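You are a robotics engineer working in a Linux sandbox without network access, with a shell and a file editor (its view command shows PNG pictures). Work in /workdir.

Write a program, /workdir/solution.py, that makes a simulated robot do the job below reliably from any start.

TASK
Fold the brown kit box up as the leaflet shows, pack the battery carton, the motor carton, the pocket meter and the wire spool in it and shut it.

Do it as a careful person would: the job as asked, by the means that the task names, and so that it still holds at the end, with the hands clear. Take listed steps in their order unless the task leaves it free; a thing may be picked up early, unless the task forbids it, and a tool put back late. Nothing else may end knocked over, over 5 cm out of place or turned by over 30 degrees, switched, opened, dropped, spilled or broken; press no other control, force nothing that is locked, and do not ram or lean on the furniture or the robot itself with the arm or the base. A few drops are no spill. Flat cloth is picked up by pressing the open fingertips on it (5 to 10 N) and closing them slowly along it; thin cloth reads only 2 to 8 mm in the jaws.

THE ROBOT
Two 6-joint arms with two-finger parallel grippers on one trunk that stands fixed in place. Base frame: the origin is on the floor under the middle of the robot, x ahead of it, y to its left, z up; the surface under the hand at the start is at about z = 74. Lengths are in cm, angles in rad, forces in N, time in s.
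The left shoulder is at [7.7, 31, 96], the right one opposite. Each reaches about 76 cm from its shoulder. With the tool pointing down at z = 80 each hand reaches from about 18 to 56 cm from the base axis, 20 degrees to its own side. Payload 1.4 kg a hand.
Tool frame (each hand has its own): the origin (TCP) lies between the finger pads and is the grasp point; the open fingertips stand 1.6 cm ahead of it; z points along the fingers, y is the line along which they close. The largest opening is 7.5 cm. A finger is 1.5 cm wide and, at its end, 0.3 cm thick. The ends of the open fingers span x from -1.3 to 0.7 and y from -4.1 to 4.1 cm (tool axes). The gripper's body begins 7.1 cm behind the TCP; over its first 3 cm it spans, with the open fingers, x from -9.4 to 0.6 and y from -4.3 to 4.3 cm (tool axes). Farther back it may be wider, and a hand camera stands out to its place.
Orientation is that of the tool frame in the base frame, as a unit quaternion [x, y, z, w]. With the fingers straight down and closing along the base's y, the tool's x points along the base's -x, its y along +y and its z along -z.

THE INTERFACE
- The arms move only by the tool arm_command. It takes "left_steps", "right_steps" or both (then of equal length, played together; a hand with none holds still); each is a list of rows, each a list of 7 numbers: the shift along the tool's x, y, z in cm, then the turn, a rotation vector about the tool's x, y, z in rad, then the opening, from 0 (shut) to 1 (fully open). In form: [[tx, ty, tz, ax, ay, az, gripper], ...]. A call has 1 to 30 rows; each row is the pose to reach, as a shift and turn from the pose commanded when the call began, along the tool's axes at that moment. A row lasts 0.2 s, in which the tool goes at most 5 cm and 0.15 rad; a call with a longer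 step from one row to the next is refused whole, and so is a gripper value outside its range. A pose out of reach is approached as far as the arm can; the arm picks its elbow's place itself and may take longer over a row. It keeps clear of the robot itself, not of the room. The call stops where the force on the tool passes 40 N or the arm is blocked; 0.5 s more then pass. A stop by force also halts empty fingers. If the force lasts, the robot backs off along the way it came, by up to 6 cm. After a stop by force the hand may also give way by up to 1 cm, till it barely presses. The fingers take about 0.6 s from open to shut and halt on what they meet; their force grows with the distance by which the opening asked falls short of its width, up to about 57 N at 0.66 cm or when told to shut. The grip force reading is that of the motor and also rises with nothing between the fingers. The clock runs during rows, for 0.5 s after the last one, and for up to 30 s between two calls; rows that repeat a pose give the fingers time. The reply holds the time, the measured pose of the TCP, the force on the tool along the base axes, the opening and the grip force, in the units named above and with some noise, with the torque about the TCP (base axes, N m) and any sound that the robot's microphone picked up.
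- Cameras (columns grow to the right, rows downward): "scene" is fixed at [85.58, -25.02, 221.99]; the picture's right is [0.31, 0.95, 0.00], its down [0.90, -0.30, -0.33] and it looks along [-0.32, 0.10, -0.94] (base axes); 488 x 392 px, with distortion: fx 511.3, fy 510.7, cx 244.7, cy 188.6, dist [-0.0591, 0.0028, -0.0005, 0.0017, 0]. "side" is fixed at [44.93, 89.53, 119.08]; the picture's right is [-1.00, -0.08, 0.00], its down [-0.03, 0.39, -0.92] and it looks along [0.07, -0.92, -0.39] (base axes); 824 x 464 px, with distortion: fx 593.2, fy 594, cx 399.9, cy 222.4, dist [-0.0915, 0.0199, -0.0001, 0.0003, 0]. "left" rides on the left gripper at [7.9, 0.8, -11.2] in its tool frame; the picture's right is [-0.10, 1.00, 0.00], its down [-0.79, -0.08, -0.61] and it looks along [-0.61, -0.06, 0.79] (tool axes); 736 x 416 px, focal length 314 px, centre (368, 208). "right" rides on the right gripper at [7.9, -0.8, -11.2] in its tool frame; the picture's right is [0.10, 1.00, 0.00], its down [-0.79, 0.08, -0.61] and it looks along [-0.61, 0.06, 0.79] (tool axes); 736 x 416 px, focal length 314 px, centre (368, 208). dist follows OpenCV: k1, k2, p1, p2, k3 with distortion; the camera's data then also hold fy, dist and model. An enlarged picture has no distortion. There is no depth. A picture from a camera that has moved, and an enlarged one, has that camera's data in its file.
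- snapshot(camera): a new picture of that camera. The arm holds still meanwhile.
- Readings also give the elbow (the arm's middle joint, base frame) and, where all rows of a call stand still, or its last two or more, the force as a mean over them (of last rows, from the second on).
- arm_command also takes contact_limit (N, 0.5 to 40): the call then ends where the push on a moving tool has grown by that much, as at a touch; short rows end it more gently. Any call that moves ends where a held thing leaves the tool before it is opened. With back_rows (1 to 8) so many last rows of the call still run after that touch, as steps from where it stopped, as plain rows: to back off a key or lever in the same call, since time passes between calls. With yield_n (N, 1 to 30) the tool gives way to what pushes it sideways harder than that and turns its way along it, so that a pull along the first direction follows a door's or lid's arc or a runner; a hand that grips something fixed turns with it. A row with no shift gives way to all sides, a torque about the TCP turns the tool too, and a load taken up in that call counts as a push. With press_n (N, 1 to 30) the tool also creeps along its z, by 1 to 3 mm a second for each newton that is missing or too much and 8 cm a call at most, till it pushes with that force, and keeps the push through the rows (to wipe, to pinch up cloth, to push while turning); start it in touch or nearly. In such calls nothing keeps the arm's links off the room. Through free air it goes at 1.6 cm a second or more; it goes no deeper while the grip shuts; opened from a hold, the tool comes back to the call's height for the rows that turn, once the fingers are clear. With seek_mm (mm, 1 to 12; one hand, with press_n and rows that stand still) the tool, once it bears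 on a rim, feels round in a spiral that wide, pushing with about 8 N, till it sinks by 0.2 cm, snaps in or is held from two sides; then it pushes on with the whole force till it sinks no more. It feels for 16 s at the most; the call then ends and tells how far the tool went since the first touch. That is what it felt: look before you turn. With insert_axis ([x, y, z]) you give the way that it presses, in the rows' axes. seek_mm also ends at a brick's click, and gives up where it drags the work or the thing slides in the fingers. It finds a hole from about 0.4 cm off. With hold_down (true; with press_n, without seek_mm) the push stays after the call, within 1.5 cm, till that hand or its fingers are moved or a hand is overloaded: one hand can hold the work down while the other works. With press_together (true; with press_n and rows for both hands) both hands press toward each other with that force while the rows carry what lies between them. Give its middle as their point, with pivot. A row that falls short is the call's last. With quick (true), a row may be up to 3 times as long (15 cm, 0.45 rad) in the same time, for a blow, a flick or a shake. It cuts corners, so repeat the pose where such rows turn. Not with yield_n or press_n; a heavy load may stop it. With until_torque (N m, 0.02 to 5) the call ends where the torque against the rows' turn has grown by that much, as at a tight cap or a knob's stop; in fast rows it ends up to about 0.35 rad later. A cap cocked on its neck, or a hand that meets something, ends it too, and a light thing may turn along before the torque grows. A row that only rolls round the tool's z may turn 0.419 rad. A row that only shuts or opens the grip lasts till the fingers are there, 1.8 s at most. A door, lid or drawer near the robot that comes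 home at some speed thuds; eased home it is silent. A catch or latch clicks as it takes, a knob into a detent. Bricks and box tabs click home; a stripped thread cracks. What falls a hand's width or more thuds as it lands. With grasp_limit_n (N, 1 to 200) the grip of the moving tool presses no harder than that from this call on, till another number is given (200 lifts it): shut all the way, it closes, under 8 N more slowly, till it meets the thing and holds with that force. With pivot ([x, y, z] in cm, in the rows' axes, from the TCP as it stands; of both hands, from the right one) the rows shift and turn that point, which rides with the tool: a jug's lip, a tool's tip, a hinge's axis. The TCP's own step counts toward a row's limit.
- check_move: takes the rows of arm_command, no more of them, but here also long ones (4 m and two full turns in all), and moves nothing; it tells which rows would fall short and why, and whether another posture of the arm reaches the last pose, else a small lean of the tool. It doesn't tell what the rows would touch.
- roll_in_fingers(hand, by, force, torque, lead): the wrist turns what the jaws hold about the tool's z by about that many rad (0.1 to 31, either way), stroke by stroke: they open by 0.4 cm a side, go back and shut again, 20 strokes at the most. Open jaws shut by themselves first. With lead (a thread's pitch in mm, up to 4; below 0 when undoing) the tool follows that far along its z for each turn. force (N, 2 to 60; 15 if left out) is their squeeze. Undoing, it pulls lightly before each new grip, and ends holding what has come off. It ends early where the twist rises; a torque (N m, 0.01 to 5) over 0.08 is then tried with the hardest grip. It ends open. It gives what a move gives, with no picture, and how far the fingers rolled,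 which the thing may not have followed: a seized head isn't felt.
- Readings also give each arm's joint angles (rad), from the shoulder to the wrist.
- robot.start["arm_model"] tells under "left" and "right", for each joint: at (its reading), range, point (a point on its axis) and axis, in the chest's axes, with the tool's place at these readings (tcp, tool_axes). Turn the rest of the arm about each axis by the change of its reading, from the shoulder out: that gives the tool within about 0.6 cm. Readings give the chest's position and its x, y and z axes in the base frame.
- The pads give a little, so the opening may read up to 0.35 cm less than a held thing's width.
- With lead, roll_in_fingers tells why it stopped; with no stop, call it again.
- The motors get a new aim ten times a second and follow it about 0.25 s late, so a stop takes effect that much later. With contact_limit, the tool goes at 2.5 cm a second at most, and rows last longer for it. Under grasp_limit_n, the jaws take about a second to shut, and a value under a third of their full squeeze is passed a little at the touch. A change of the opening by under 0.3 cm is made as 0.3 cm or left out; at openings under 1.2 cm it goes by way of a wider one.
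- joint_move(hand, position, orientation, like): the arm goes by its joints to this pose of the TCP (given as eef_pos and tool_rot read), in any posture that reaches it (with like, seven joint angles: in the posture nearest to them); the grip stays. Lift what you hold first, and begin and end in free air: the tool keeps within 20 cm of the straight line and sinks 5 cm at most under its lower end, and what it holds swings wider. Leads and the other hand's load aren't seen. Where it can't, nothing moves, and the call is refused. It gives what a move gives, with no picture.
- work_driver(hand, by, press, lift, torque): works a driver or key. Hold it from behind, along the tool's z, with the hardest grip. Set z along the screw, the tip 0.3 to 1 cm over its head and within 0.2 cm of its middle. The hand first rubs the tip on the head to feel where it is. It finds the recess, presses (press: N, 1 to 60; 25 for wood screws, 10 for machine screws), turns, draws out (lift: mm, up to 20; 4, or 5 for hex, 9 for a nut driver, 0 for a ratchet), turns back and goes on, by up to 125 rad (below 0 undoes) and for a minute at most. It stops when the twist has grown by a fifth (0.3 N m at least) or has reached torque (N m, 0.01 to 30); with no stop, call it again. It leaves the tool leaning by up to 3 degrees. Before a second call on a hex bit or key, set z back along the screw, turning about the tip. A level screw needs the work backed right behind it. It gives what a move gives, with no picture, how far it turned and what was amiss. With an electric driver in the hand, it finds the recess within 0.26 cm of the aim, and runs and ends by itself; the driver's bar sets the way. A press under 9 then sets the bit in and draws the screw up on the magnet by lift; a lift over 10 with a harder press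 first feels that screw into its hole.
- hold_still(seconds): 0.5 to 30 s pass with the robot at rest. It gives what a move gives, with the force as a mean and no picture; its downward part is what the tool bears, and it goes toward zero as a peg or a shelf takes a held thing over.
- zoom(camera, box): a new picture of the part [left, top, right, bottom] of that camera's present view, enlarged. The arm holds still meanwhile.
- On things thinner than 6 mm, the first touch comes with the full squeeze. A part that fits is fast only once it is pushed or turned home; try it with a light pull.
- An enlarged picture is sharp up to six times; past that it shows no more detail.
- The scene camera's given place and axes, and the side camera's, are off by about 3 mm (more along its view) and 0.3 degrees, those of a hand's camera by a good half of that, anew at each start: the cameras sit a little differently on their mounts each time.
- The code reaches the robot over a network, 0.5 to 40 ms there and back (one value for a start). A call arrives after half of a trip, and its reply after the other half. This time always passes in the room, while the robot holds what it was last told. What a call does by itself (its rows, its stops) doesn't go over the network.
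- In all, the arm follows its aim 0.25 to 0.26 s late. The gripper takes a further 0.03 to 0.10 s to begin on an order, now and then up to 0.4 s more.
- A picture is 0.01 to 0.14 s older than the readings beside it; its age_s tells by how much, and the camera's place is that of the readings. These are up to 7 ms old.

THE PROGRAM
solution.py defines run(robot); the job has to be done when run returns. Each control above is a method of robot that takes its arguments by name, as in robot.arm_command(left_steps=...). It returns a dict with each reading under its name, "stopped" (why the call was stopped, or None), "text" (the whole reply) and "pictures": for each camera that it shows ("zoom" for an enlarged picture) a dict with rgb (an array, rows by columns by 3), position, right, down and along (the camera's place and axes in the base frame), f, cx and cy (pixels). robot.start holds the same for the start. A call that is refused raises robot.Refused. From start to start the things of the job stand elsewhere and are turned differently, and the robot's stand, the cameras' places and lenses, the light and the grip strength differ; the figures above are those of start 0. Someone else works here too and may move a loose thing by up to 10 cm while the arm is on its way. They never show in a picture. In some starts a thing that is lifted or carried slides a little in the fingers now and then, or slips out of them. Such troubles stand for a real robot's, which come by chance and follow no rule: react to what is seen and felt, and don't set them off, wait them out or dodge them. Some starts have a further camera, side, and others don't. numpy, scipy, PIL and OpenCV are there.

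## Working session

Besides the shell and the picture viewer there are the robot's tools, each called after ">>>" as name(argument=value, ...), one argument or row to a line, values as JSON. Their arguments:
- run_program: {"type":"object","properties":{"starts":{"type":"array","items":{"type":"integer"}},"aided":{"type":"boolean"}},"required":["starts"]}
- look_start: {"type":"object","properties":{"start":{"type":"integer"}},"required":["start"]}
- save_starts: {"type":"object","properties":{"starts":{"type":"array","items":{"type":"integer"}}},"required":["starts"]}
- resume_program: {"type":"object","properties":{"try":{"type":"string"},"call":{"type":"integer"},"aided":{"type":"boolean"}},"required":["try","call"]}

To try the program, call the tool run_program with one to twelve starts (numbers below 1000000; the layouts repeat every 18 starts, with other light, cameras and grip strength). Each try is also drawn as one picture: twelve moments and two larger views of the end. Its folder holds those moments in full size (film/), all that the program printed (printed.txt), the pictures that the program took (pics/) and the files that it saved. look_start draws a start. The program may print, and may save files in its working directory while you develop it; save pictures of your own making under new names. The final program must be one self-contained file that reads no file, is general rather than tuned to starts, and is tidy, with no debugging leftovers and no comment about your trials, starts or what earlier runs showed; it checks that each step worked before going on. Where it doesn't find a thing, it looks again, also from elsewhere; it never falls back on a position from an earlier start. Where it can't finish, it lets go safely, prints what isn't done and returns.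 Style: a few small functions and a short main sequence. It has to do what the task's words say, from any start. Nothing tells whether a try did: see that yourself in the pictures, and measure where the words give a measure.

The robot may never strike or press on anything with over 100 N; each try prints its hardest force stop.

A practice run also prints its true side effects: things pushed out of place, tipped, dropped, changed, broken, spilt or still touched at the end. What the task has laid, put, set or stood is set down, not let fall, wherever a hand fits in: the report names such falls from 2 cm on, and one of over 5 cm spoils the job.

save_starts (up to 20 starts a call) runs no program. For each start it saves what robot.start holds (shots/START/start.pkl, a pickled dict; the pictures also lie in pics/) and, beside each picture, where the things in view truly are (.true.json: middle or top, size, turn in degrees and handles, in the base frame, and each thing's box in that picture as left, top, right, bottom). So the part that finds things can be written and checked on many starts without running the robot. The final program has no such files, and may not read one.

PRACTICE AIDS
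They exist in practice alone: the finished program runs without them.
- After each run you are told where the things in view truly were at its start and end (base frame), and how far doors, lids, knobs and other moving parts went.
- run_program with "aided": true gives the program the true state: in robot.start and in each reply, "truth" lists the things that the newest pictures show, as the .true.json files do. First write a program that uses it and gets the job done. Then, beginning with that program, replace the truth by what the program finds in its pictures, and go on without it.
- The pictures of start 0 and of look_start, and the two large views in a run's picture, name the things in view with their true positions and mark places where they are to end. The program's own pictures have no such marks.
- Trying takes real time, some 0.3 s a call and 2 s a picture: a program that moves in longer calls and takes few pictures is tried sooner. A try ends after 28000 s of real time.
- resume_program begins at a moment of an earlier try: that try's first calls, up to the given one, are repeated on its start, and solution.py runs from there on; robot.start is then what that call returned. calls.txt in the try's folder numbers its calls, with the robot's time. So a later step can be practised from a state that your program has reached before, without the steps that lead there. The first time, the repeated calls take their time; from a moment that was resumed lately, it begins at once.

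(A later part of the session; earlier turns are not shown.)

>>> run_program(
  starts=[17],
  aided=true,
)

```text
start 17: the program ran to its end; ended at 84 s after 36 calls; force stops 0; side effects: kit box is still touched; kit box right side is still touched; picture: runs/040_start17/film.png
truly, at the start (base frame, cm): brown kit box middle [40.8, 5.0, 74.1], turned -178.0 degrees; battery carton middle [63.6, 24.4, 74.8], turned -121.0 degrees; brown kit box inside top [40.9, 4.9, 74.3], turned -178.0 degrees; motor carton middle [29.4, 28.1, 75.1], turned -89.0 degrees; pocket meter middle [60.7, 7.6, 75.0], turned 176.0 degrees; wire spool middle [37.8, 31.6, 75.0], turned 59.0 degrees; brown kit box right back ear middle [30.1, -6.8, 74.1], turned to 0.0 degrees (shut 90.0, open 0.0); brown kit box right side middle [29.8, 4.7, 74.1], turned to 0.0 degrees (shut 90.0, open 0.0); brown kit box right front ear middle [29.5, 16.5, 74.1], turned to -0.0 degrees (shut 90.0, open 0.0); brown kit box inner wall middle [40.4, 22.0, 74.1], turned to 0.0 degrees (shut 90.0, open 0.0); brown kit box wall top middle [40.5, 19.3, 74.1], turned to -0.0 degrees (shut 90.0, open 0.0); brown kit box front wall middle [40.5, 16.6, 74.1], turned to -0.0 degrees (shut 90.0, open 0.0); brown kit box back wall middle [41.2, -6.5, 74.1], turned to -0.0 degrees (shut 90.0, open 0.0); brown kit box right lid wing middle [31.4, -18.2, 74.1], turned to 0.0 degrees (shut 90.0, open 0.0); brown kit box lid middle [41.5, -17.6, 74.1], turned to 0.0 degrees (shut 90.0, open 0.0); brown kit box left front ear middle [51.6, 17.1, 74.1], turned to -0.0 degrees (shut 90.0, open 0.0)
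truly, at the end (base frame, cm): brown kit box middle [37.7, -1.8, 74.1], turned -179.0 degrees; battery carton middle [63.6, 24.4, 74.8], turned -121.0 degrees; brown kit box inside top [37.7, -2.0, 74.3], turned -179.0 degrees; motor carton middle [29.4, 28.1, 75.1], turned -89.0 degrees; pocket meter middle [60.7, 7.6, 75.0], turned 176.0 degrees; wire spool middle [37.8, 31.6, 75.0], turned 59.0 degrees; brown kit box right front ear middle [26.7, 9.7, 75.2], turned to 0.4 degrees (shut 90.0, open 0.0); brown kit box right side middle [26.9, -2.0, 75.2], turned to 25.5 degrees (shut 90.0, open 0.0); brown kit box front wall middle [37.5, 9.7, 74.2], turned to 0.4 degrees (shut 90.0, open 0.0); brown kit box wall top middle [37.5, 12.5, 74.2], turned to -0.0 degrees (shut 90.0, open 0.0); brown kit box inner wall middle [37.4, 15.2, 74.2], turned to -0.0 degrees (shut 90.0, open 0.0); brown kit box right back ear middle [27.1, -13.5, 75.2], turned to 1.0 degrees (shut 90.0, open 0.0); brown kit box left side middle [46.6, -1.7, 76.5], turned to 82.7 degrees (shut 90.0, open 0.0); brown kit box left front ear middle [46.8, 10.0, 76.5], turned to -7.3 degrees (shut 90.0, open 0.0); brown kit box back wall middle [37.9, -13.4, 74.2], turned to 0.0 degrees (shut 90.0, open 0.0); brown kit box left back ear middle [47.2, -13.2, 76.5], turned to -7.3 degrees (shut 90.0, open 0.0)
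truly, parts that move: brown kit box right back ear turns from 90 (shut) to 0 (open) degrees: 0 at the start, 0 to 1.1 on the way, 1 at the end; brown kit box right side turns from 90 (shut) to 0 (open) degrees: 0 at the start, 0 to 25.5 on the way, 25.5 at the end; brown kit box right front ear turns from 90 (shut) to 0 (open) degrees: -0 at the start, -0 to 0.4 on the way, 0.4 at the end; brown kit box inner wall turns from 90 (shut) to 0 (open) degrees: 0 at the start, 0 to 0 on the way, -0 at the end; brown kit box wall top turns from 90 (shut) to 0 (open) degrees: -0 at the start, -0 to -0 on the way, -0 at the end; brown kit box front wall turns from 90 (shut) to 0 (open) degrees: -0 at the start, -0 to 0.9 on the way, 0.4 at the end; brown kit box back wall turns from 90 (shut) to 0 (open) degrees: -0 at the start, -0 to 1 on the way, 0 at the end; brown kit box right lid wing turns from 90 (shut) to 0 (open) degrees: 0 at the start, 0 to 0.2 on the way, 0.2 at the end
ERR IK short right 1.84 [ 0.83  1.34  0.64  1.52  1.02 -0.83] at [-8.85  6.    0.28]
```

```bash
cd /workdir; ./L
```

```text
/workdir/runs/040_start17
#3 d  B-2.4,-7.1,-0.0 y-1 t0 |r -3.4,-15.8,0.25 e0.9,0.1,-0.0 F2,4,8
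#7 dragged  B-2.6,-7.2,-0.0 y-1 t0
#12 close gap4.75 f9.0 r0.4,-0.1,0.2 err 5.9  LS=2 |r 8.9,-3.8,0.04 e0.1,0.2,-0.2 F2,-0,16
#14 f20 gap4.49 f15.1 r0.0,-0.2,-0.1 err 9.2  LS=24 |r 9.0,-4.1,0.06 e0.1,-0.1,-0.2 F-2,-1,22
#15 top gap4.46 f15.2 r0.0,-0.3,-0.1 err 9.0  LS=40 |r 9.0,-4.1,0.16 e0.2,-0.1,-0.1 F-1,1,17
#17 open gap5.45 f0.1 r-0.2,-1.0,0.1 err 2.8  LS=18 |r 9.2,-4.0,0.17 e0.3,0.0,-0.1 F-9,-6,8
#18 shut gap4.42 f16.1 r0.6,-1.1,0.1 err 7.7  LS=16 |r 9.2,-3.8,0.03 e0.4,0.2,-0.3 F-1,-1,21
#19 f47 gap4.22 f14.7 r-0.1,-0.5,-0.1 err 7.8  LS=63 |r 9.0,-4.0,0.36 e0.2,-0.0,0.1 F1,3,11
#21 open gap5.41 f0.0 r-0.1,-0.5,0.1 err 2.8  LS=32 |r 9.0,-4.0,0.18 e0.2,0.0,-0.1 F-6,-2,6
#22 shut gap2.15 f6.3 r0.1,1.6,0.2 err 7.3  LS=62 |r 8.1,-3.9,0.06 e-0.8,0.1,-0.2 F-8,-5,21
#23 tilt gap3.14 f2.2 r-0.4,-0.6,0.4 err 3.6  LS=50 |r 9.0,-4.0,0.15 e0.1,0.0,-0.1 F5,4,10
#24 grip gap0.20 f54.7 r0.0,-0.5,0.4 err 5.8  FW=1 LS=90 B0.3,0.1,-0.0 y-1 t0 |r 9.0,-4.0,0.08 e0.1,-0.0,-0.2 F-1,0,18
#25 F25 gap0.23 f53.6 r-0.8,-0.1,0.4 err 4.6  FW=1 LS=112 B0.3,0.1,-0.0 y-1 t0 |r 9.1,-4.1,0.25 e0.2,-0.1,-0.0 F3,3,12
#26 F45 gap0.30 f53.6 r-0.5,1.4,1.0 err 6.0  BW=1 LBE=-1 LS=129 RBE=1 B0.2,0.2,0.2 y-1 t1 |r 8.9,-3.9,0.34 e0.0,0.1,0.1 F3,4,16
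#27 F62 gap0.49 f53.8 r-0.8,2.2,0.9 err 6.5  LBE=-16 LFE=-16 LS=143 RBE=1 B0.1,0.3,-0.0 y0 t0 |r 8.9,-3.7,0.21 e0.1,0.3,-0.1 F-0,1,19
#28 held LBE=-20 LFE=-20 LS=143 RBE=1 B-0.0,0.3,-0.0 y0 t0 |r 8.9,-3.7,0.20 e0.0,0.3,-0.1 F-0,2,18
#30 up gap3.00 f0.0 r-0.1,0.0,-0.0 err 0.2  LBE=-7 LFE=-7 LS=83 B-0.1,0.3,-0.0 y0 t0 |r 9.1,-4.1,5.77 e0.2,-0.1,-0.0 F5,4,0
#34 close gap4.82 f14.1 r-1.2,0.1,0.6 err 3.9  LBE=-7 LFE=-7 LS=83 RBE=1 RS=2 B-0.7,0.2,0.1 y1 t0 |r -9.3,5.9,0.08 e-0.6,-0.1,-0.2 F-3,2,15
#36 f20 gap4.49 f15.5 r-0.4,0.6,0.9 err 6.9  LBE=-7 LFE=-7 LS=83 RBE=1 RS=26 B-0.7,0.2,-0.0 y1 t0 |r -9.3,6.0,0.04 e-0.5,-0.0,-0.2 F-7,-4,24
ERR IK short right 1.84 [ 0.83  1.34  0.64  1.52  1.02 -0.83] at [-8.85  6.    0.28]
```

```bash
cd /workdir; ls; ls dev; cat mk; cat L; wc -l dev/*.py
```

```text
L
dev
mk
pics
runs
shots
solution.py
start0
tmp
base0.py
base1.py
base2.py
cals.py
clear.py
comp.py
dry.py
e1.py
e10.py
e11.py
e12.py
e2.py
e3.py
e4.py
e5.py
e6.py
e7.py
e8.py
e9.py
f1.py
f2.py
feas.py
fitcal.py
fitcal2.py
g1.py
g2.py
g3.py
g4.py
g5.py
g6.py
g7.py
g8.py
h1.py
h2.py
h3.py
h4.py
kin.py
outline.py
pre.py
rec.py
viz.py
#!/bin/bash
# mk NAME START [TRY CALL]
cd /workdir; R=None; [ -n "$3" ] && R="('$(ls -d /workdir/runs/$3*)/rec.pkl',$4)"
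(cat dev/base2.py dev/cals.py dev/rec.py; echo "RESUME=$R"; cat dev/pre.py dev/$1.py) > solution.py; python3 dev/dry.py ${2:-17} 2>&1 | grep -v "^ " | tail -8
#!/bin/bash
# show log of the newest try and make a sheet of its pictures
d=$(ls -d /workdir/runs/* | sort | tail -1); [ -n "$1" ] && d=$(ls -d /workdir/runs/$1*|tail -1); echo $d; cat $d/log.txt 2>/dev/null; tail -5 $d/printed.txt
python3 - <<PY
import sys;sys.path.insert(0,'/workdir/dev')
from viz import *
f=[x for x in sorted(glob.glob('$d/pics/*.png')) if '/000_' not in x]
if f: sheet(f[-${2:-9}:],'/workdir/tmp/a.png',3,.62,.7)
PY
   49 dev/base0.py
  100 dev/base1.py
  120 dev/base2.py
    3 dev/cals.py
   25 dev/clear.py
   21 dev/comp.py
   56 dev/dry.py
   18 dev/e1.py
   20 dev/e10.py
   34 dev/e11.py
   23 dev/e12.py
   36 dev/e2.py
   22 dev/e3.py
   20 dev/e4.py
   20 dev/e5.py
   16 dev/e6.py
   22 dev/e7.py
    8 dev/e8.py
   23 dev/e9.py
   44 dev/f1.py
   53 dev/f2.py
   22 dev/feas.py
   56 dev/fitcal.py
   40 dev/fitcal2.py
   18 dev/g1.py
   26 dev/g2.py
   19 dev/g3.py
   11 dev/g4.py
    4 dev/g5.py
   16 dev/g6.py
   17 dev/g7.py
   12 dev/g8.py
   18 dev/h1.py
   19 dev/h2.py
   34 dev/h3.py
    3 dev/h4.py
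   31 dev/kin.py
    3 dev/outline.py
   92 dev/pre.py
   20 dev/rec.py
   24 dev/viz.py
 1218 total
```

```bash
cd /workdir; cat dev/base2.py; cat dev/pre.py
```

```text
import json, pickle
import numpy as np, cv2
from scipy.spatial.transform import Rotation as Rot
np.set_printoptions(precision=2, suppress=True, linewidth=200)
D=np.pi/180
DOWN=np.diag([-1.,1,-1])
J=[0,1,3,4,5,6]
def rodr(v): return cv2.Rodrigues(np.asarray(v,float))[0]
def rvec(R): return Rot.from_matrix(R).as_rotvec()
def rx(d): return rodr([d*D,0,0])
def ry(d): return rodr([0,d*D,0])
def rz(d): return rodr([0,0,d*D])
def project(c,P):
    d=np.atleast_2d(P)-c['position']; x=d@c['right']/(d@c['along']); y=d@c['down']/(d@c['along'])
    if 'dist' in c:
        k1,k2,p1,p2,k3=c['dist']; r2=x*x+y*y; s=1+k1*r2+k2*r2**2+k3*r2**3
        x,y=x*s+2*p1*x*y+p2*(r2+2*x*x),y*s+p1*(r2+2*y*y)+2*p2*x*y
    return np.c_[c['cx']+c['f']*x,c['cy']+c.get('fy',c['f'])*y]
class Arm:
    def __init__(s,model,h,cal):
        m=model[h]; s.h=h; C=np.array([0,0,96.])
        s.at=np.array(m['at'])[J]; s.lim=np.array(m['range'])[J]
        s.pt=np.array(m['point'])[J]+C; s.ax=np.array(m['axis'])[J]; s.ax/=np.linalg.norm(s.ax,axis=1)[:,None]
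        s.p0=np.array(m['tcp'])+C; s.R0=Rot.from_matrix(np.array(m['tool_axes']).T).as_matrix()
        s.cal=np.array(cal); s.q=s.at.copy(); s.g=1.
    def fk(s,q):
        R=np.eye(3);t=np.zeros(3);A=[];P=[]
        for a,p,d in zip(s.ax,s.pt,q-s.at):
            A.append(R@a);P.append(R@p+t)
            Q=rodr(a*d); t=t+R@(p-Q@p); R=R@Q
        return R@s.p0+t,R@s.R0,np.array(A),np.array(P)
    def grav(s,q):
        p,R,A,P=s.fk(q)
        cs=np.array([(P[1]+P[2])/2,(P[2]+P[3])/2,(P[3]+P[4])/2,p+R@[-4.4,0,-10]]);t=np.zeros(6)
        for c,m,f in zip(cs,[1.47,.98,.5,1.],[2,3,4,6]):
            d=(c-P[:f])/100; t[:f]+=9.81*m*(A[:f,1]*d[:,0]-A[:f,0]*d[:,1])
        return t
    def true(s,q):
        off,_,sag,base=s.cal
        p,R,A,P=s.fk(q+D*(off+sag*s.grav(q)*[1,.1,.1,1,1,1]));B=rodr(base[:3]*D)
        return s.pt[0]+B@(p-s.pt[0])+base[3:]*.5,B@R,A,P
    def ik(s,p,R,q,it=30):
        for _ in range(it):
            a,B,A,P=s.true(q); e=np.r_[p-a,20*rvec(R@B.T)]
            if np.abs(e).max()<4e-3: break
            Jm=np.vstack([np.cross(A,a-P).T,20*A.T]); d=np.linalg.solve(Jm.T@Jm+.5*np.eye(6),Jm.T@e)
            q=np.clip(q+d*min(1,.4/np.abs(d).max()),s.lim[:,0]+.02,s.lim[:,1]-.02)
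        return q,np.linalg.norm(e)
K=np.array([80,80,80,10,10,10.])
TIP=np.array([.1,0,1.8])
class G:
    """goal: tool point `off` at p (box frame), rotation R (box frame), opening g, force F on the world"""
    def __init__(s,p,R,g=0,F=(0,0,0),off=TIP,M=(0,0,0)): s.p=np.array(p,float);s.R=R;s.g=g;s.F=np.array(F,float);s.off=np.array(off,float);s.M=np.array(M,float)
    def but(s,**k): o=G(s.p,s.R,s.g,s.F,s.off,s.M);o.__dict__.update({a:np.array(v,float) for a,v in k.items()});return o
    def by(s,*d,**k): return s.but(p=s.p+d,**k)
class Bot:
    def __init__(s,robot,cal,model=None):
        s.r=robot; s.last=robot.start; s.cams=robot.start['pictures']; s.log=open('log.txt','w'); s.T={}
        s.A={h:Arm(model or robot.start['arm_model'],h,c) for h,c in zip(('right','left'),cal)}
        for A in s.A.values(): A.qc=A.q.copy();A.F=np.zeros(3);A.M=np.zeros(3);A.off=TIP
    def say(s,*a):
        if s.r.live(): print('#%d'%(len(s.r.rec)-1),*a,file=s.log,flush=True)
    def goal(s,h): return s.A[h].true(s.A[h].q)[:2]
    def pose(s,h): return s.A[h].true(np.array(s.last[h+'_joint angles'])[J])[:2]
    def cur(s,h,off=None):
        A=s.A[h];off=A.off if off is None else off;p,R=s.goal(h); return G((p+R@off-s.O)@s.RB,s.RB.T@R,A.g,A.F@s.RB,off,(A.M+np.cross(R@(A.off-off),A.F))@s.RB)
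    def line(s,h,goals,v,w):
        a=s.cur(h,goals[0].off);out=[]
        for b in goals:
            d=a.R@(b.off-a.off);a=G(a.p+d,a.R,a.g,a.F,b.off,a.M-np.cross(d,a.F));rv=rvec(a.R.T@b.R)
            n=int(np.ceil(max(1,np.linalg.norm(b.p-a.p)/(v*.2),np.linalg.norm(rv)/(w*.2),np.linalg.norm(b.F-a.F)/4)))
            out+=[G(a.p+(b.p-a.p)*t,a.R@rodr(rv*t),a.g+(b.g-a.g)*t,a.F+(b.F-a.F)*t,b.off,a.M+(b.M-a.M)*t) for t in np.arange(1,n+1)/n];a=b
        return out
    def move(s,v=15,w=0.6,hold=0,opts={},**goals):
        P={h:s.line(h,g if isinstance(g,list) else [g],v,w) for h,g in goals.items()};n=max(map(len,P.values()))
        P={h:[p[min(len(p)-1,int(np.ceil((k+1)*len(p)/n))-1)] for k in range(n+hold)] for h,p in P.items()}
        return s.play(P,opts)
    def play(s,paths,opts={}):
        seq={h:[np.r_[s.A[h].qc,s.A[h].g]] for h in paths}
        for gs in zip(*paths.values()):
            new={};n=1
            for h,g in zip(paths,gs):
                A=s.A[h];R=s.RB@g.R;t=s.O+s.RB@g.p
                A.q,e=A.ik(t-R@g.off,R,A.q);A.g=float(g.g);A.F=s.RB@g.F;A.M=s.RB@g.M;A.off=g.off
                if e>.3: raise RuntimeError(f'IK short {h} {e:.2f} {A.q} at {g.p}')
                _,_,ax,pt=A.true(A.q);new[h]=np.r_[A.q+(np.cross(ax,t-pt)@A.F+ax@A.M)/100/K,A.g]
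                (p0,R0),(p,R)=A.fk(seq[h][-1][:6])[:2],A.fk(new[h][:6])[:2]
                n=max(n,int(np.ceil(max(np.linalg.norm(p-p0)/4.6,np.linalg.norm(rvec(R0.T@R))/.142))))
            for h in paths: seq[h]+=list(np.linspace(seq[h][-1],new[h],n+1)[1:])
        for a in range(1,len(seq[h]),30):
            kw={}
            for h,Q in seq.items():
                A=s.A[h];p0,R0=A.fk(A.qc)[:2];rows=[]
                for q in Q[a:a+30]:
                    A.qc=q[:6];p,R=A.fk(A.qc)[:2]; rows.append([*map(float,R0.T@(p-p0)),*map(float,rvec(R0.T@R)),float(np.clip(q[6],0,1))])
                kw[h+'_steps']=rows
            s.last=s.r.arm_command(**kw,**opts)
            ex=[l for l in s.last['text'].split('\n') if not l.startswith(('left_','right_','time_s','chest','left joints','right joints','stops so far')) and l]
            if ex or s.last['stopped']: s.say('!!',ex,s.last['stopped'])
            if s.last['stopped'] or 'out of reach' in s.last['text']:
                for h in paths: s.A[h].q=s.A[h].qc=np.array(s.last[h+'_joint angles'])[J]
                if not opts: raise RuntimeError('short')
                break
        return s.last
    def truth(s): return {t['name'].replace('brown kit box ','').replace('brown kit ',''):t for t in s.last.get('truth',[])}
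    def ang(s,n): return s.truth().get(n,{'now':-9})['now']
    def rep(s,tag,*hs):
        T=s.truth();o=tag+' '+' '.join('%s=%.0f'%(''.join(w[0] for w in n.split()).upper()+('g' if 'wing' in n else ''),t['now']) for n,t in sorted(T.items()) if 'now' in t and abs(t['now'])>.6)
        if 'box' in T: d=np.round((T['box']['centre']-s.O)@s.RB-[0,0,.1],1);o+=' B%.1f,%.1f,%.1f y%.0f t%s'%(*d,T['box']['yaw']%360-180,T['box']['tilt']) if abs(d).max()>.15 or T['box']['tilt'] else ''
        for h in hs:
            p,R=s.pose(h);c=s.cur(h);t=(p+R@c.off-s.O)@s.RB; o+=' |%s %.1f,%.1f,%.2f e%.1f,%.1f,%.1f F%.0f,%.0f,%.0f'%(h[0],*t,*(t-c.p),*np.array(s.last[h+'_contact_force'])@s.RB)
        s.say(o)
    def zoom(s,cam,P,half):
        c=s.cams[cam]; u,v=project(c,P)[0]; H,W=c['rgb'].shape[:2]
        a=half*c['f']/((np.array(P)-c['position'])@c['along']); e=a*H/W
        u=np.clip(u,a,W-a);v=np.clip(v,e,H-e)
        return s.r.zoom(camera=cam,box=[int(u-a),int(v-e),int(u+a),int(v+e)])['pictures']['zoom']
    def setbox(s):
        if s.r.G is not None and hasattr(s,'O'): return
        b=s.truth()['box'];s.O=np.array([*b['centre'][:2],74.]);s.RB=rz(b['yaw']+180)
VL=rx(-33)@rz(-90)@DOWN; VR=rx(33)@rz(90)@DOWN
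WORK=(39,-7,0)
def park(b):
    at=lambda p:G((np.array(p)-b.O)@b.RB,b.RB.T@DOWN,0)
    up={h:b.cur(h,TIP).but(F=(0,0,0),M=(0,0,0)) for h in b.A}
    b.move(**{h:[u,u.but(p=(*u.p[:2],max(u.p[2],9))),at((32,28 if h=='left' else -48,90))] for h,u in up.items()},v=20,w=.7)
def look(b,tag):
    park(b);b.r.snapshot(camera='scene');b.move(left=b.cur('left'));b.rep(tag);b.setbox()
def drag(b,x,y,yaw):
    P=G((0,-5,.3),DOWN,1);b.move(right=[P.by(0,0,3)]);b.move(right=P.but(F=(0,0,-10)),v=4,hold=1);b.rep('d','right')
    O,RB=np.array([x,y,74.]),rz(yaw);E=P.but(p=(O+RB@P.p-b.O)@b.RB,R=b.RB.T@RB@DOWN,F=(0,0,-10))
    for t,v in((.25,2),(.5,6),(.75,2),(1,6)):
        b.move(right=E.but(p=P.p+(E.p-P.p)*t),v=v,hold=1);b.rep('d','right')
    b.O,b.RB=O,RB;b.move(right=[P,P.by(0,0,3)],v=6);b.rep('d','right')
def press(b,h,P,F=15):
    c=b.cur(h,TIP).but(F=(0,0,0),M=(0,0,0));b.move(**{h:[c,c.but(p=(*c.p[:2],max(7,c.p[2]))),P.but(p=(*P.p[:2],7)),P.by(0,0,1)]})
    P=P.but(F=(0,0,-F));b.move(**{h:[P.but(F=(0,0,-2)),P]},v=4);return P

Z=np.array([0,0,1.])
def start(robot):
    b=Bot(robot,CAL17); b.setbox()
    drag(b,*WORK);look(b,'dragged')
    if b.r.G is not None: b.O=np.array([40.3,-3.6,74]);b.RB=rz(1)
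    H=press(b,'left',G((6,-1,.3),rx(-43)@rz(-15)@DOWN),12)
    return b,H
def tip(b,h):
    p,R=b.pose(h);return (p+R@b.A[h].off-b.O)@b.RB
X=np.array([1.,0,0]);Y=np.array([0,1.,0])
def hop(b,h,P,z=8,**k):
    c=b.cur(h,P.off).but(F=(0,0,0),M=(0,0,0));b.move(**{h:[c,c.but(p=(*c.p[:2],max(z,c.p[2]))),P.but(p=(*P.p[:2],max(z,P.p[2]))),P]},**k)
def lift(b,h,H,hinge,n,L,end,N=5,yaw=0):
    """friction lift; n=+1 pushes toward +y"""
    o='left' if h=='right' else 'right';hinge=np.array(hinge,float);out=lambda t:np.array([0,-n*np.cos(t*D),np.sin(t*D)])
    P=G(hinge+L*out(0)+.2*Z,rz(yaw)@rx(58*n)@DOWN)
    aim=(H.p-P.p)*[1,1,0];aim=aim/(aim[1]*n)-n*Y
    hop(b,h,P.by(0,-n,1));b.move(**{h:[P.by(0,-.7*n,0,F=-Z),P.but(F=2*n*Y-Z)]},v=3,hold=1)
    b.move(**{h:P.but(F=N*(n*Y+aim)-Z),o:H.but(F=H.F-.6*N*(n*Y+aim))},hold=1);b.rep('push',h)
    b.move(**{h:[P.but(p=hinge+L*out(t)+.2*Z,F=N*(aim-out(t))+min(1,t/8)*out(t+90)) for t in range(3,end+1,3)]},v=4,hold=10);b.rep('lift',h)
    b.move(**{h:P.but(p=hinge+(L+1.5)*out(end)),o:H});b.rep('rel')
def err(b,h):
    A=b.A[h];q=np.array(b.last[h+'_joint angles'])[J];(p,R),(p0,R0)=A.fk(A.qc)[:2],A.fk(q)[:2]
    return 'err %.1f rot %.2f dq %s'%(np.linalg.norm(p-p0),np.linalg.norm(rvec(R.T@R0)),A.qc-q)

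def grip(b,h): return 'gap%.2f f%.1f'%(b.last[h+'_finger_gap'],b.last[h+'_finger_force'])
def rote(b,h): return 'r%.1f,%.1f,%.1f'%tuple(rvec(b.pose(h)[1]@b.goal(h)[1].T)@b.RB/D)
def Mh(t): return 90*D*min(t,.41*t+8.6)
def go(b,h,tag,g,lim=None,hold=0,**k):
    b.move(**{h:g},hold=hold,opts=dict(grasp_limit_n=lim) if lim else {},**k)
    if tag: b.rep(tag+' '+grip(b,h)+' '+rote(b,h)+' '+err(b,h)[:8],h)
    return b.last[h+'_finger_gap']
def wait(b,t): b.last=b.r.hold_still(seconds=t)
class Crease:
    def __init__(s,b,h,at,out,L,R0,lean): s.__dict__.update(locals());s.at=np.array([*at,.28]);s.out=np.array(out,float);s.ax=np.cross(out,Z);s.tip=R0[:,0]*np.sign(R0[:,0]@np.cross(R0[:,1],Z))*0
    def jaw(s,f,gap,P,M=0,shut=None,a=0,tilt=5):
        R=rodr(s.ax*f*D)@s.R0@ry(-tilt)
        return G(s.at-a*s.out,R,(gap if shut is None else shut)/7.5,-P*Z+P*np.clip(f/200,0,.15)*s.lean,(.4 if tilt>0 else -.2,-np.sign(s.R0[:,1]@s.out)*gap/2,1.8),M*s.ax)
    def lift(s,top=35,z=7):
        b,h,jaw,L=s.b,s.h,s.jaw,s.L;W=L+2.5
        hop(b,h,jaw(8,W,0,a=1.3).by(0,0,1.5),z=z);b.move(**{h:jaw(-2,W,0,a=1.3).by(0,0,.8)})
        b.move(**{h:[jaw(-2,W,2,-W,a=1.3),jaw(-2,W,16,-8*W,a=1.3)]},v=4)
        go(b,h,'close',[jaw(-2.5,W-d,16,-8*(W-d),a=1.3-d/2) for d in np.arange(.4,2.5,.4)],30,1)
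        go(b,h,'',[jaw(-3,L,26,-35),jaw(-3,L,26,-25,L-1)],18,3)
        go(b,h,'f20',[jaw(9,L,26,18,L-1),jaw(20,L,24,28,L-1)],w=.25)
        gap=go(b,h,'top',jaw(top,L,20,40,L-1),w=.4);wait(b,3)
        go(b,h,'open',[jaw(top,gap,10),jaw(top,L+.9,8),jaw(0,L+.9,8)])
    def fold(s,top,tilt,k):
        b,h,jaw,L=s.b,s.h,s.jaw,s.L
        for n in range(3):
            gap=go(b,h,'shut',[jaw(0,L+.9,22),jaw(0,L-.5,22,0,0)],20,8 if n else 3)
            if gap<L-1.6: break
            t=47+np.arccos(min(gap/L,1))/D;gap=go(b,h,'f47',[jaw(25,gap,18,25,0,tilt=5+15*k),jaw(47,gap,14,Mh(t)-15,0,tilt=5+37*k)],w=.4);wait(b,3)
            go(b,h,'open',[jaw(47,gap,10,tilt=5+37*k),jaw(47,L+.9,8,tilt=5+37*k),jaw(0,L+.9,8)])
        go(b,h,'tilt',[jaw(0,gap,10,0,gap+1),jaw(0,gap+1,10,tilt=tilt)])
        go(b,h,'grip',[jaw(0,gap+1,18,tilt=tilt),jaw(0,.3,18,45,0,tilt=tilt)],200,3)
        for f in(25,45,top): go(b,h,'F%d'%f,jaw(f,.3,13,Mh(90+f)*.9,0,tilt=tilt),w=.4)
        wait(b,4);b.rep('held',h)
        go(b,h,'',[jaw(25,.3,10,25,0,tilt=tilt),jaw(0,.3,8,0,0,tilt=tilt),jaw(0,2,3,tilt=tilt)]);go(b,h,'up',jaw(5,3,0,tilt=max(tilt,15)).by(0,0,5.5))
def sides(b):
    hop(b,'left',G((-3,33,12),VL))
    c=Crease(b,'right',(8.85,-4),X,4.5,rz(90)@DOWN,X);c.lift(z=3);c.fold(62,10,.1)
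    b.setbox()
    c=Crease(b,'right',(-8.85,6),-X,4.5,rz(90)@DOWN,X);c.lift();c.fold(54,42,.85)
def drag2(b,x,y,yaw):
    P=G((0,-5,.3),DOWN,1);hop(b,'right',P.by(0,0,1),z=4);b.move(right=P.but(F=(0,0,-10)),v=4)
    O,RB=np.array([x,y,74.]),rz(yaw);E=P.but(p=(O+RB@P.p-b.O)@b.RB,R=b.RB.T@RB@DOWN,F=(0,0,-10))
    d=(E.p-P.p)/np.linalg.norm(E.p-P.p)*3.5;b.move(right=[P.but(F=E.F+d),E.but(F=E.F+d)],v=5,hold=1);b.rep('d','right')
    c=b.cur('right').but(p=tip(b,'right')*[1,1,0]+.3*Z,F=(0,0,-2));b.move(right=[c,c.by(0,0,3,F=(0,0,0))],v=6)
def start2(robot):
    b=Bot(robot,CAL17); b.setbox()
    drag2(b,37,-6,0);look(b,'dragged')
    if b.r.G is not None: b.O=np.array([37,-6,74.]);b.RB=rz(0)
    return b
```

```bash
cd /workdir; cat dev/rec.py dev/dry.py dev/feas.py dev/viz.py dev/cals.py; cat dev/h4.py; ls runs | tail -5; cat runs/040*/log.txt
```

```text
class Rec:
    """dev only: records replies; replays the first N of an earlier try when resuming"""
    def __init__(s,robot,resume):
        s.r=robot;s.Refused=robot.Refused;s.rec=[robot.start];s.old=[];s.G=robot.G if type(robot).__name__=='Fake' else None
        if resume and s.G is None: s.old=pickle.load(open(resume[0],'rb'))[:resume[1]+1];s.rec=s.old[:1]
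        s.start=s.rec[0]
    def __getattr__(s,n):
        def f(**k):
            r=s.old[len(s.rec)] if len(s.rec)<len(s.old) else getattr(s.r,n)(**k)
            s.rec.append(r);return r
        return f
    def live(s): return len(s.rec)>=len(s.old)
def run(robot):
    R=Rec(robot,RESUME)
    try: main(R)
    except RuntimeError as e:
        if R.G is not None: raise
        print('ERR',e)
    finally:
        if R.G is None: pickle.dump(R.rec,open('rec.pkl','wb'))
"""Kinematic dry run of solution.py: python3 dev/dry.py START"""
import sys,pickle,json,os,numpy as np,runpy
def spheres(A,q,g):
    p,R,ax,P=A.fk(q);S=[];h=g*3.75
    for s in(-1,1):
        for x,y,z,r in((.1,.1,1.3,.4),(-.3,.3,0,.9),(-1,.5,-2,1.3),(-.5,1,-4.5,1.3),(-3,1,-4.3,1.3),(-6,1,-5.8,1.2),(-8.3,1,-6.3,1.2),(-.5,1,-6.3,1.2)): S.append((*(p+R@[x,s*(h+y),z]),r))
        for x in(-.9,-4.4,-8): S.append((*(p+R@[x,s*2.8,-8]),1.7))
    for z in(-10,-13,-16,-19): S.append((*(p+R@[-4.4,0,z]),3))
    for x,r in((1,.9),(3,.9),(5,.9),(8.6,1.9)): S.append((*(p+R@[x,(.8 if A.h=='left' else -.8)*x/8,-12]),r))
    W=p+R@[-4.4,0,-16.6];u=(P[4]-W)/np.linalg.norm(P[4]-W)
    for t in(4,7): S.append((*(W+u*t),3))
    S.append((*((P[3]+P[4])/2),3.2))
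    for t in np.linspace(0,1,7): S.append((*(P[3]+(P[2]-P[3])*t),4))
    for t in np.linspace(0,.7,5): S.append((*(P[2]+(P[1]-P[2])*t),4))
    return np.array(S)
NM=['finger']*8+['body']*3+['finger']*8+['body']*3+['motor']*4+['bracket']*3+['cam']+['wrist']*3+['fore']*7+['upper']*5
WORST=[99,'']
def gaps(SL,SR):
    d=(np.linalg.norm(SL[:,None,:3]-SR[None,:,:3],axis=2)-SL[:,None,3]-SR[None,:,3]);i,j=np.unravel_index(d.argmin(),d.shape);d=d.min()
    if d<WORST[0]: WORST[:]=d,f'L {NM[i]} {SL[i].round(0)} R {NM[j]} {SR[j].round(0)}'
    f=lambda S:(np.linalg.norm(np.maximum(np.abs(S[:-5,:3]-[6,0,85.5])-[11.5,42,3.8],0),axis=1)-S[:-5,3]).min()
    t=lambda S:(np.delete(S,[0,1,11,12],0)@[0,0,1,-1]).min()-74
    return d,f(SL),f(SR),t(SL),t(SR)
class Fake:
    class Refused(Exception): pass
    def __init__(s,st,ns):
        s.start=pickle.load(open(f'/workdir/shots/{st}/start.pkl','rb'));d={}
        for c in s.start['pictures']:
            for t in json.load(open(f'/workdir/shots/{st}/pics/000_{c}.true.json'))['things']: d[t['name']]=t
        s.start['truth']=list(d.values());s.n=0;s.G=[]
        s.A={h:ns['Arm'](s.start['arm_model'],h,np.zeros((4,6))) for h in('left','right')};s.ns=ns
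    def reply(s):
        r=dict(s.start);r['text']=''
        for h,A in s.A.items(): r[h+'_joint angles']=np.insert(A.q,2,0).tolist();r[h+'_finger_gap']=A.g*7.5
        return r
    def arm_command(s,**kw):
        s.n+=1;hs=[h for h in s.A if h+'_steps' in kw];st={h:s.A[h].fk(s.A[h].q)[:2] for h in hs};G=[]
        for i in range(len(kw[hs[0]+'_steps'])):
            for h in hs:
                A=s.A[h];r=np.array(kw[h+'_steps'][i]);p,R=st[h];p0,R0=A.fk(A.q)[:2];p,R=p+R@r[:3],R@s.ns['rodr'](r[3:6])
                if np.linalg.norm(p-p0)>5 or np.linalg.norm(s.ns['rvec'](R@R0.T))>.15: print('call',s.n,'row too long',i)
                A.q,e=A.ik(p,R,A.q);A.g=r[6]
            G.append(gaps(*[spheres(A,A.q,A.g) for A in s.A.values()]))
        G=np.min(G,0)
        s.G.append([s.n,*G])
        return s.reply()
    def zoom(s,**k): s.n+=1;return dict(s.start,pictures={'zoom':s.start['pictures']['scene']})
    def snapshot(s,**k): s.n+=1;return s.start
    def hold_still(s,**k): s.n+=1;return s.reply()
if __name__=='__main__':
    ns=runpy.run_path('/workdir/solution.py');os.chdir('/workdir/tmp');F=Fake(int(sys.argv[1]),ns)
    try: ns['run'](F)
    finally:
        G=np.array(F.G);print(WORST[1])
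        for i,n in enumerate('arm-arm plateL plateR tableL tableR'.split(),1): k=G[:,i].argmin();print(n,'min %.1f at call %d;'%(G[k,i],G[k,0]),'calls under:',G[G[:,i]<(1.5 if i<4 else .3),0].astype(int)[:12])
    os.system('grep "IK short" log.txt | head -5')
exec(open('/workdir/dev/comp.py').read().split("if __name__")[0])
import sys;sys.path.insert(0,'/workdir/dev')
from dry import spheres
def marg(h,p,R,off=TIP,F=(0,0,0),M=(0,0,0),g=0):
    a=A[h];p=np.array(p,float)
    for q0 in ([0,1,1.2,1,1.5,0],[0,1,1.2,1,1.5,1.5],[0,1,1.2,1,1.5,-1.5]):
        q,e=a.ik(p-R@off,R,np.array(q0,float),60)
        if e<.1: break
    if e>.1: return None
    _,_,ax,pt=a.true(q);qc=q+(np.cross(ax,p-pt)@F+ax@M)/100/K
    m=np.min([np.minimum(x-a.lim[:,0],a.lim[:,1]-x)/D for x in(q,qc)],0)
    S=spheres(a,q,g);S2=spheres(a,qc,g)
    pl=min((np.linalg.norm(np.maximum(np.abs(s[:-5,:3]-[6,0,85.5])-[11.5,42,3.8],0),axis=1)-s[:-5,3]).min() for s in(S,S2))
    low=(np.delete(S,[0,1,2,11,12,13],0)@[0,0,1,-1]).min()-74
    return m.min(),m.argmin()+1,pl,low,np.linalg.norm(a.fk(qc)[0]-a.fk(q)[0])
def fmt(r): return '      -        ' if r is None else '%3.0f/J%d p%2.0f l%2.0f o%1.0f'%(r[0],r[1],min(r[2],99),r[3],r[4])
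if __name__=='__main__':
  print(A['right'].lim/D)
  for s,x in((1,46),(-1,29)):
    for y in(-15,-5,5):
      for a in(0,15,30,42):
        print(s,y,a,' | '.join(fmt(marg('right',(x,y,74.3),ry(-s*f)@rx(a)@rz(90)@DOWN,F=(0,0,-25 if f<40 else -12))) for f in(-3,20,35,50,63)))
import json,cv2,numpy as np,glob,sys
sys.path.insert(0,'/workdir/dev')
from base0 import project,rz
def load(f):
    c={k:(np.array(v) if isinstance(v,list) else v) for k,v in json.load(open(f[:-4]+'.json')).items()}
    c['rgb']=cv2.imread(f)[:,:,::-1].copy(); return c
def ortho(c,O,R,xr,yr,s,z=0):
    xs=np.arange(xr[0],xr[1],1/s);ys=np.arange(yr[1],yr[0],-1/s)
    X,Y=np.meshgrid(xs,ys);P=O+np.c_[X.ravel(),Y.ravel(),np.full(X.size,z)]@R.T
    uv=project(c,P).astype(np.float32).reshape(*X.shape,2)
    im=cv2.remap(c['rgb'],uv[...,0],uv[...,1],cv2.INTER_CUBIC)
    H,W=c['rgb'].shape[:2]
    return im,(uv[...,0]>1)&(uv[...,0]<W-2)&(uv[...,1]>1)&(uv[...,1]<H-2)
def sheet(files,out,cols=3,scale=1.0,gain=None):
    ims=[cv2.imread(f) for f in files]
    h=max(i.shape[0] for i in ims);w=max(i.shape[1] for i in ims)
    o=[]
    for f,i in zip(files,ims):
        if gain: i=(255*(i/255.)**gain).astype(np.uint8)
        c=np.zeros((h,w,3),np.uint8);c[:i.shape[0],:i.shape[1]]=i
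        c=cv2.resize(c,None,fx=scale,fy=scale,interpolation=cv2.INTER_AREA if scale<1 else cv2.INTER_CUBIC)
        cv2.putText(c,f.split('/')[-1][:-4],(3,14),0,.5,(0,255,255),1);o.append(c)
    while len(o)%cols:o.append(o[0]*0)
    cv2.imwrite(out,np.vstack([np.hstack(o[k:k+cols]) for k in range(0,len(o),cols)]))
CAL14= [[[-0.19, 0.422, 0.752, 0.074, -0.127, 0.772], [0.081, -0.444, -0.046, -0.586, 0.832, -0.624], [-0.0, 0.438, -0.153, 0.665, 0.606, -0.006], [-0.054, -1.422, -0.175, 0.783, 0.124, 0.051]], [[0.307, -0.325, 0.421, -0.09, 0.821, -0.974], [-0.766, -0.468, 0.074, 0.181, 0.496, 0.631], [0.0, 0.489, 0.248, 0.485, 0.33, 0.009], [0.087, -0.942, -0.192, 0.675, 0.032, -0.473]]]
CAL17= [[[0.472, -0.526, 0.866, -2.848, 1.508, 1.716], [-1.061, -0.766, 0.318, 0.85, 0.053, -0.423], [-0.0, 0.771, -0.323, 0.545, 0.673, 0.011], [-0.055, -1.067, 0.443, -0.919, -0.406, 0.184]], [[-0.404, 0.84, -0.12, 3.181, -2.541, 6.245], [0.229, -1.734, -1.132, -0.359, -0.47, -0.119], [0.0, 0.031, 1.0, 0.426, 0.602, 0.019], [0.312, -0.809, 0.409, 2.332, 1.415, -0.083]]]
CAL2= [[[-0.177, -0.439, 0.497, -2.462, -1.001, -0.147], [-0.378, 0.503, -0.19, -0.356, 0.635, 0.314], [0.0, 0.679, -0.401, 0.821, 0.51, 0.001], [-0.033, -0.878, -0.145, -1.663, 0.058, 0.105]], [[0.271, 0.156, -0.084, 1.655, 1.562, -1.222], [0.445, -0.402, 0.249, -0.466, -0.111, 1.119], [-0.0, 0.221, 1.044, 0.573, 0.626, 0.002], [0.119, -0.909, -0.278, 1.855, -0.41, -0.797]]]
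def main(robot):
    b=start2(robot);sides(b)
    look(b,'sides')
036_start17
037_start17
038_start17
039_start17
040_start17
#3 d  B-2.4,-7.1,-0.0 y-1 t0 |r -3.4,-15.8,0.25 e0.9,0.1,-0.0 F2,4,8
#7 dragged  B-2.6,-7.2,-0.0 y-1 t0
#12 close gap4.75 f9.0 r0.4,-0.1,0.2 err 5.9  LS=2 |r 8.9,-3.8,0.04 e0.1,0.2,-0.2 F2,-0,16
#14 f20 gap4.49 f15.1 r0.0,-0.2,-0.1 err 9.2  LS=24 |r 9.0,-4.1,0.06 e0.1,-0.1,-0.2 F-2,-1,22
#15 top gap4.46 f15.2 r0.0,-0.3,-0.1 err 9.0  LS=40 |r 9.0,-4.1,0.16 e0.2,-0.1,-0.1 F-1,1,17
#17 open gap5.45 f0.1 r-0.2,-1.0,0.1 err 2.8  LS=18 |r 9.2,-4.0,0.17 e0.3,0.0,-0.1 F-9,-6,8
#18 shut gap4.42 f16.1 r0.6,-1.1,0.1 err 7.7  LS=16 |r 9.2,-3.8,0.03 e0.4,0.2,-0.3 F-1,-1,21
#19 f47 gap4.22 f14.7 r-0.1,-0.5,-0.1 err 7.8  LS=63 |r 9.0,-4.0,0.36 e0.2,-0.0,0.1 F1,3,11
#21 open gap5.41 f0.0 r-0.1,-0.5,0.1 err 2.8  LS=32 |r 9.0,-4.0,0.18 e0.2,0.0,-0.1 F-6,-2,6
#22 shut gap2.15 f6.3 r0.1,1.6,0.2 err 7.3  LS=62 |r 8.1,-3.9,0.06 e-0.8,0.1,-0.2 F-8,-5,21
#23 tilt gap3.14 f2.2 r-0.4,-0.6,0.4 err 3.6  LS=50 |r 9.0,-4.0,0.15 e0.1,0.0,-0.1 F5,4,10
#24 grip gap0.20 f54.7 r0.0,-0.5,0.4 err 5.8  FW=1 LS=90 B0.3,0.1,-0.0 y-1 t0 |r 9.0,-4.0,0.08 e0.1,-0.0,-0.2 F-1,0,18
#25 F25 gap0.23 f53.6 r-0.8,-0.1,0.4 err 4.6  FW=1 LS=112 B0.3,0.1,-0.0 y-1 t0 |r 9.1,-4.1,0.25 e0.2,-0.1,-0.0 F3,3,12
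#26 F45 gap0.30 f53.6 r-0.5,1.4,1.0 err 6.0  BW=1 LBE=-1 LS=129 RBE=1 B0.2,0.2,0.2 y-1 t1 |r 8.9,-3.9,0.34 e0.0,0.1,0.1 F3,4,16
#27 F62 gap0.49 f53.8 r-0.8,2.2,0.9 err 6.5  LBE=-16 LFE=-16 LS=143 RBE=1 B0.1,0.3,-0.0 y0 t0 |r 8.9,-3.7,0.21 e0.1,0.3,-0.1 F-0,1,19
#28 held LBE=-20 LFE=-20 LS=143 RBE=1 B-0.0,0.3,-0.0 y0 t0 |r 8.9,-3.7,0.20 e0.0,0.3,-0.1 F-0,2,18
#30 up gap3.00 f0.0 r-0.1,0.0,-0.0 err 0.2  LBE=-7 LFE=-7 LS=83 B-0.1,0.3,-0.0 y0 t0 |r 9.1,-4.1,5.77 e0.2,-0.1,-0.0 F5,4,0
#34 close gap4.82 f14.1 r-1.2,0.1,0.6 err 3.9  LBE=-7 LFE=-7 LS=83 RBE=1 RS=2 B-0.7,0.2,0.1 y1 t0 |r -9.3,5.9,0.08 e-0.6,-0.1,-0.2 F-3,2,15
#36 f20 gap4.49 f15.5 r-0.4,0.6,0.9 err 6.9  LBE=-7 LFE=-7 LS=83 RBE=1 RS=26 B-0.7,0.2,-0.0 y1 t0 |r -9.3,6.0,0.04 e-0.5,-0.0,-0.2 F-7,-4,24
```

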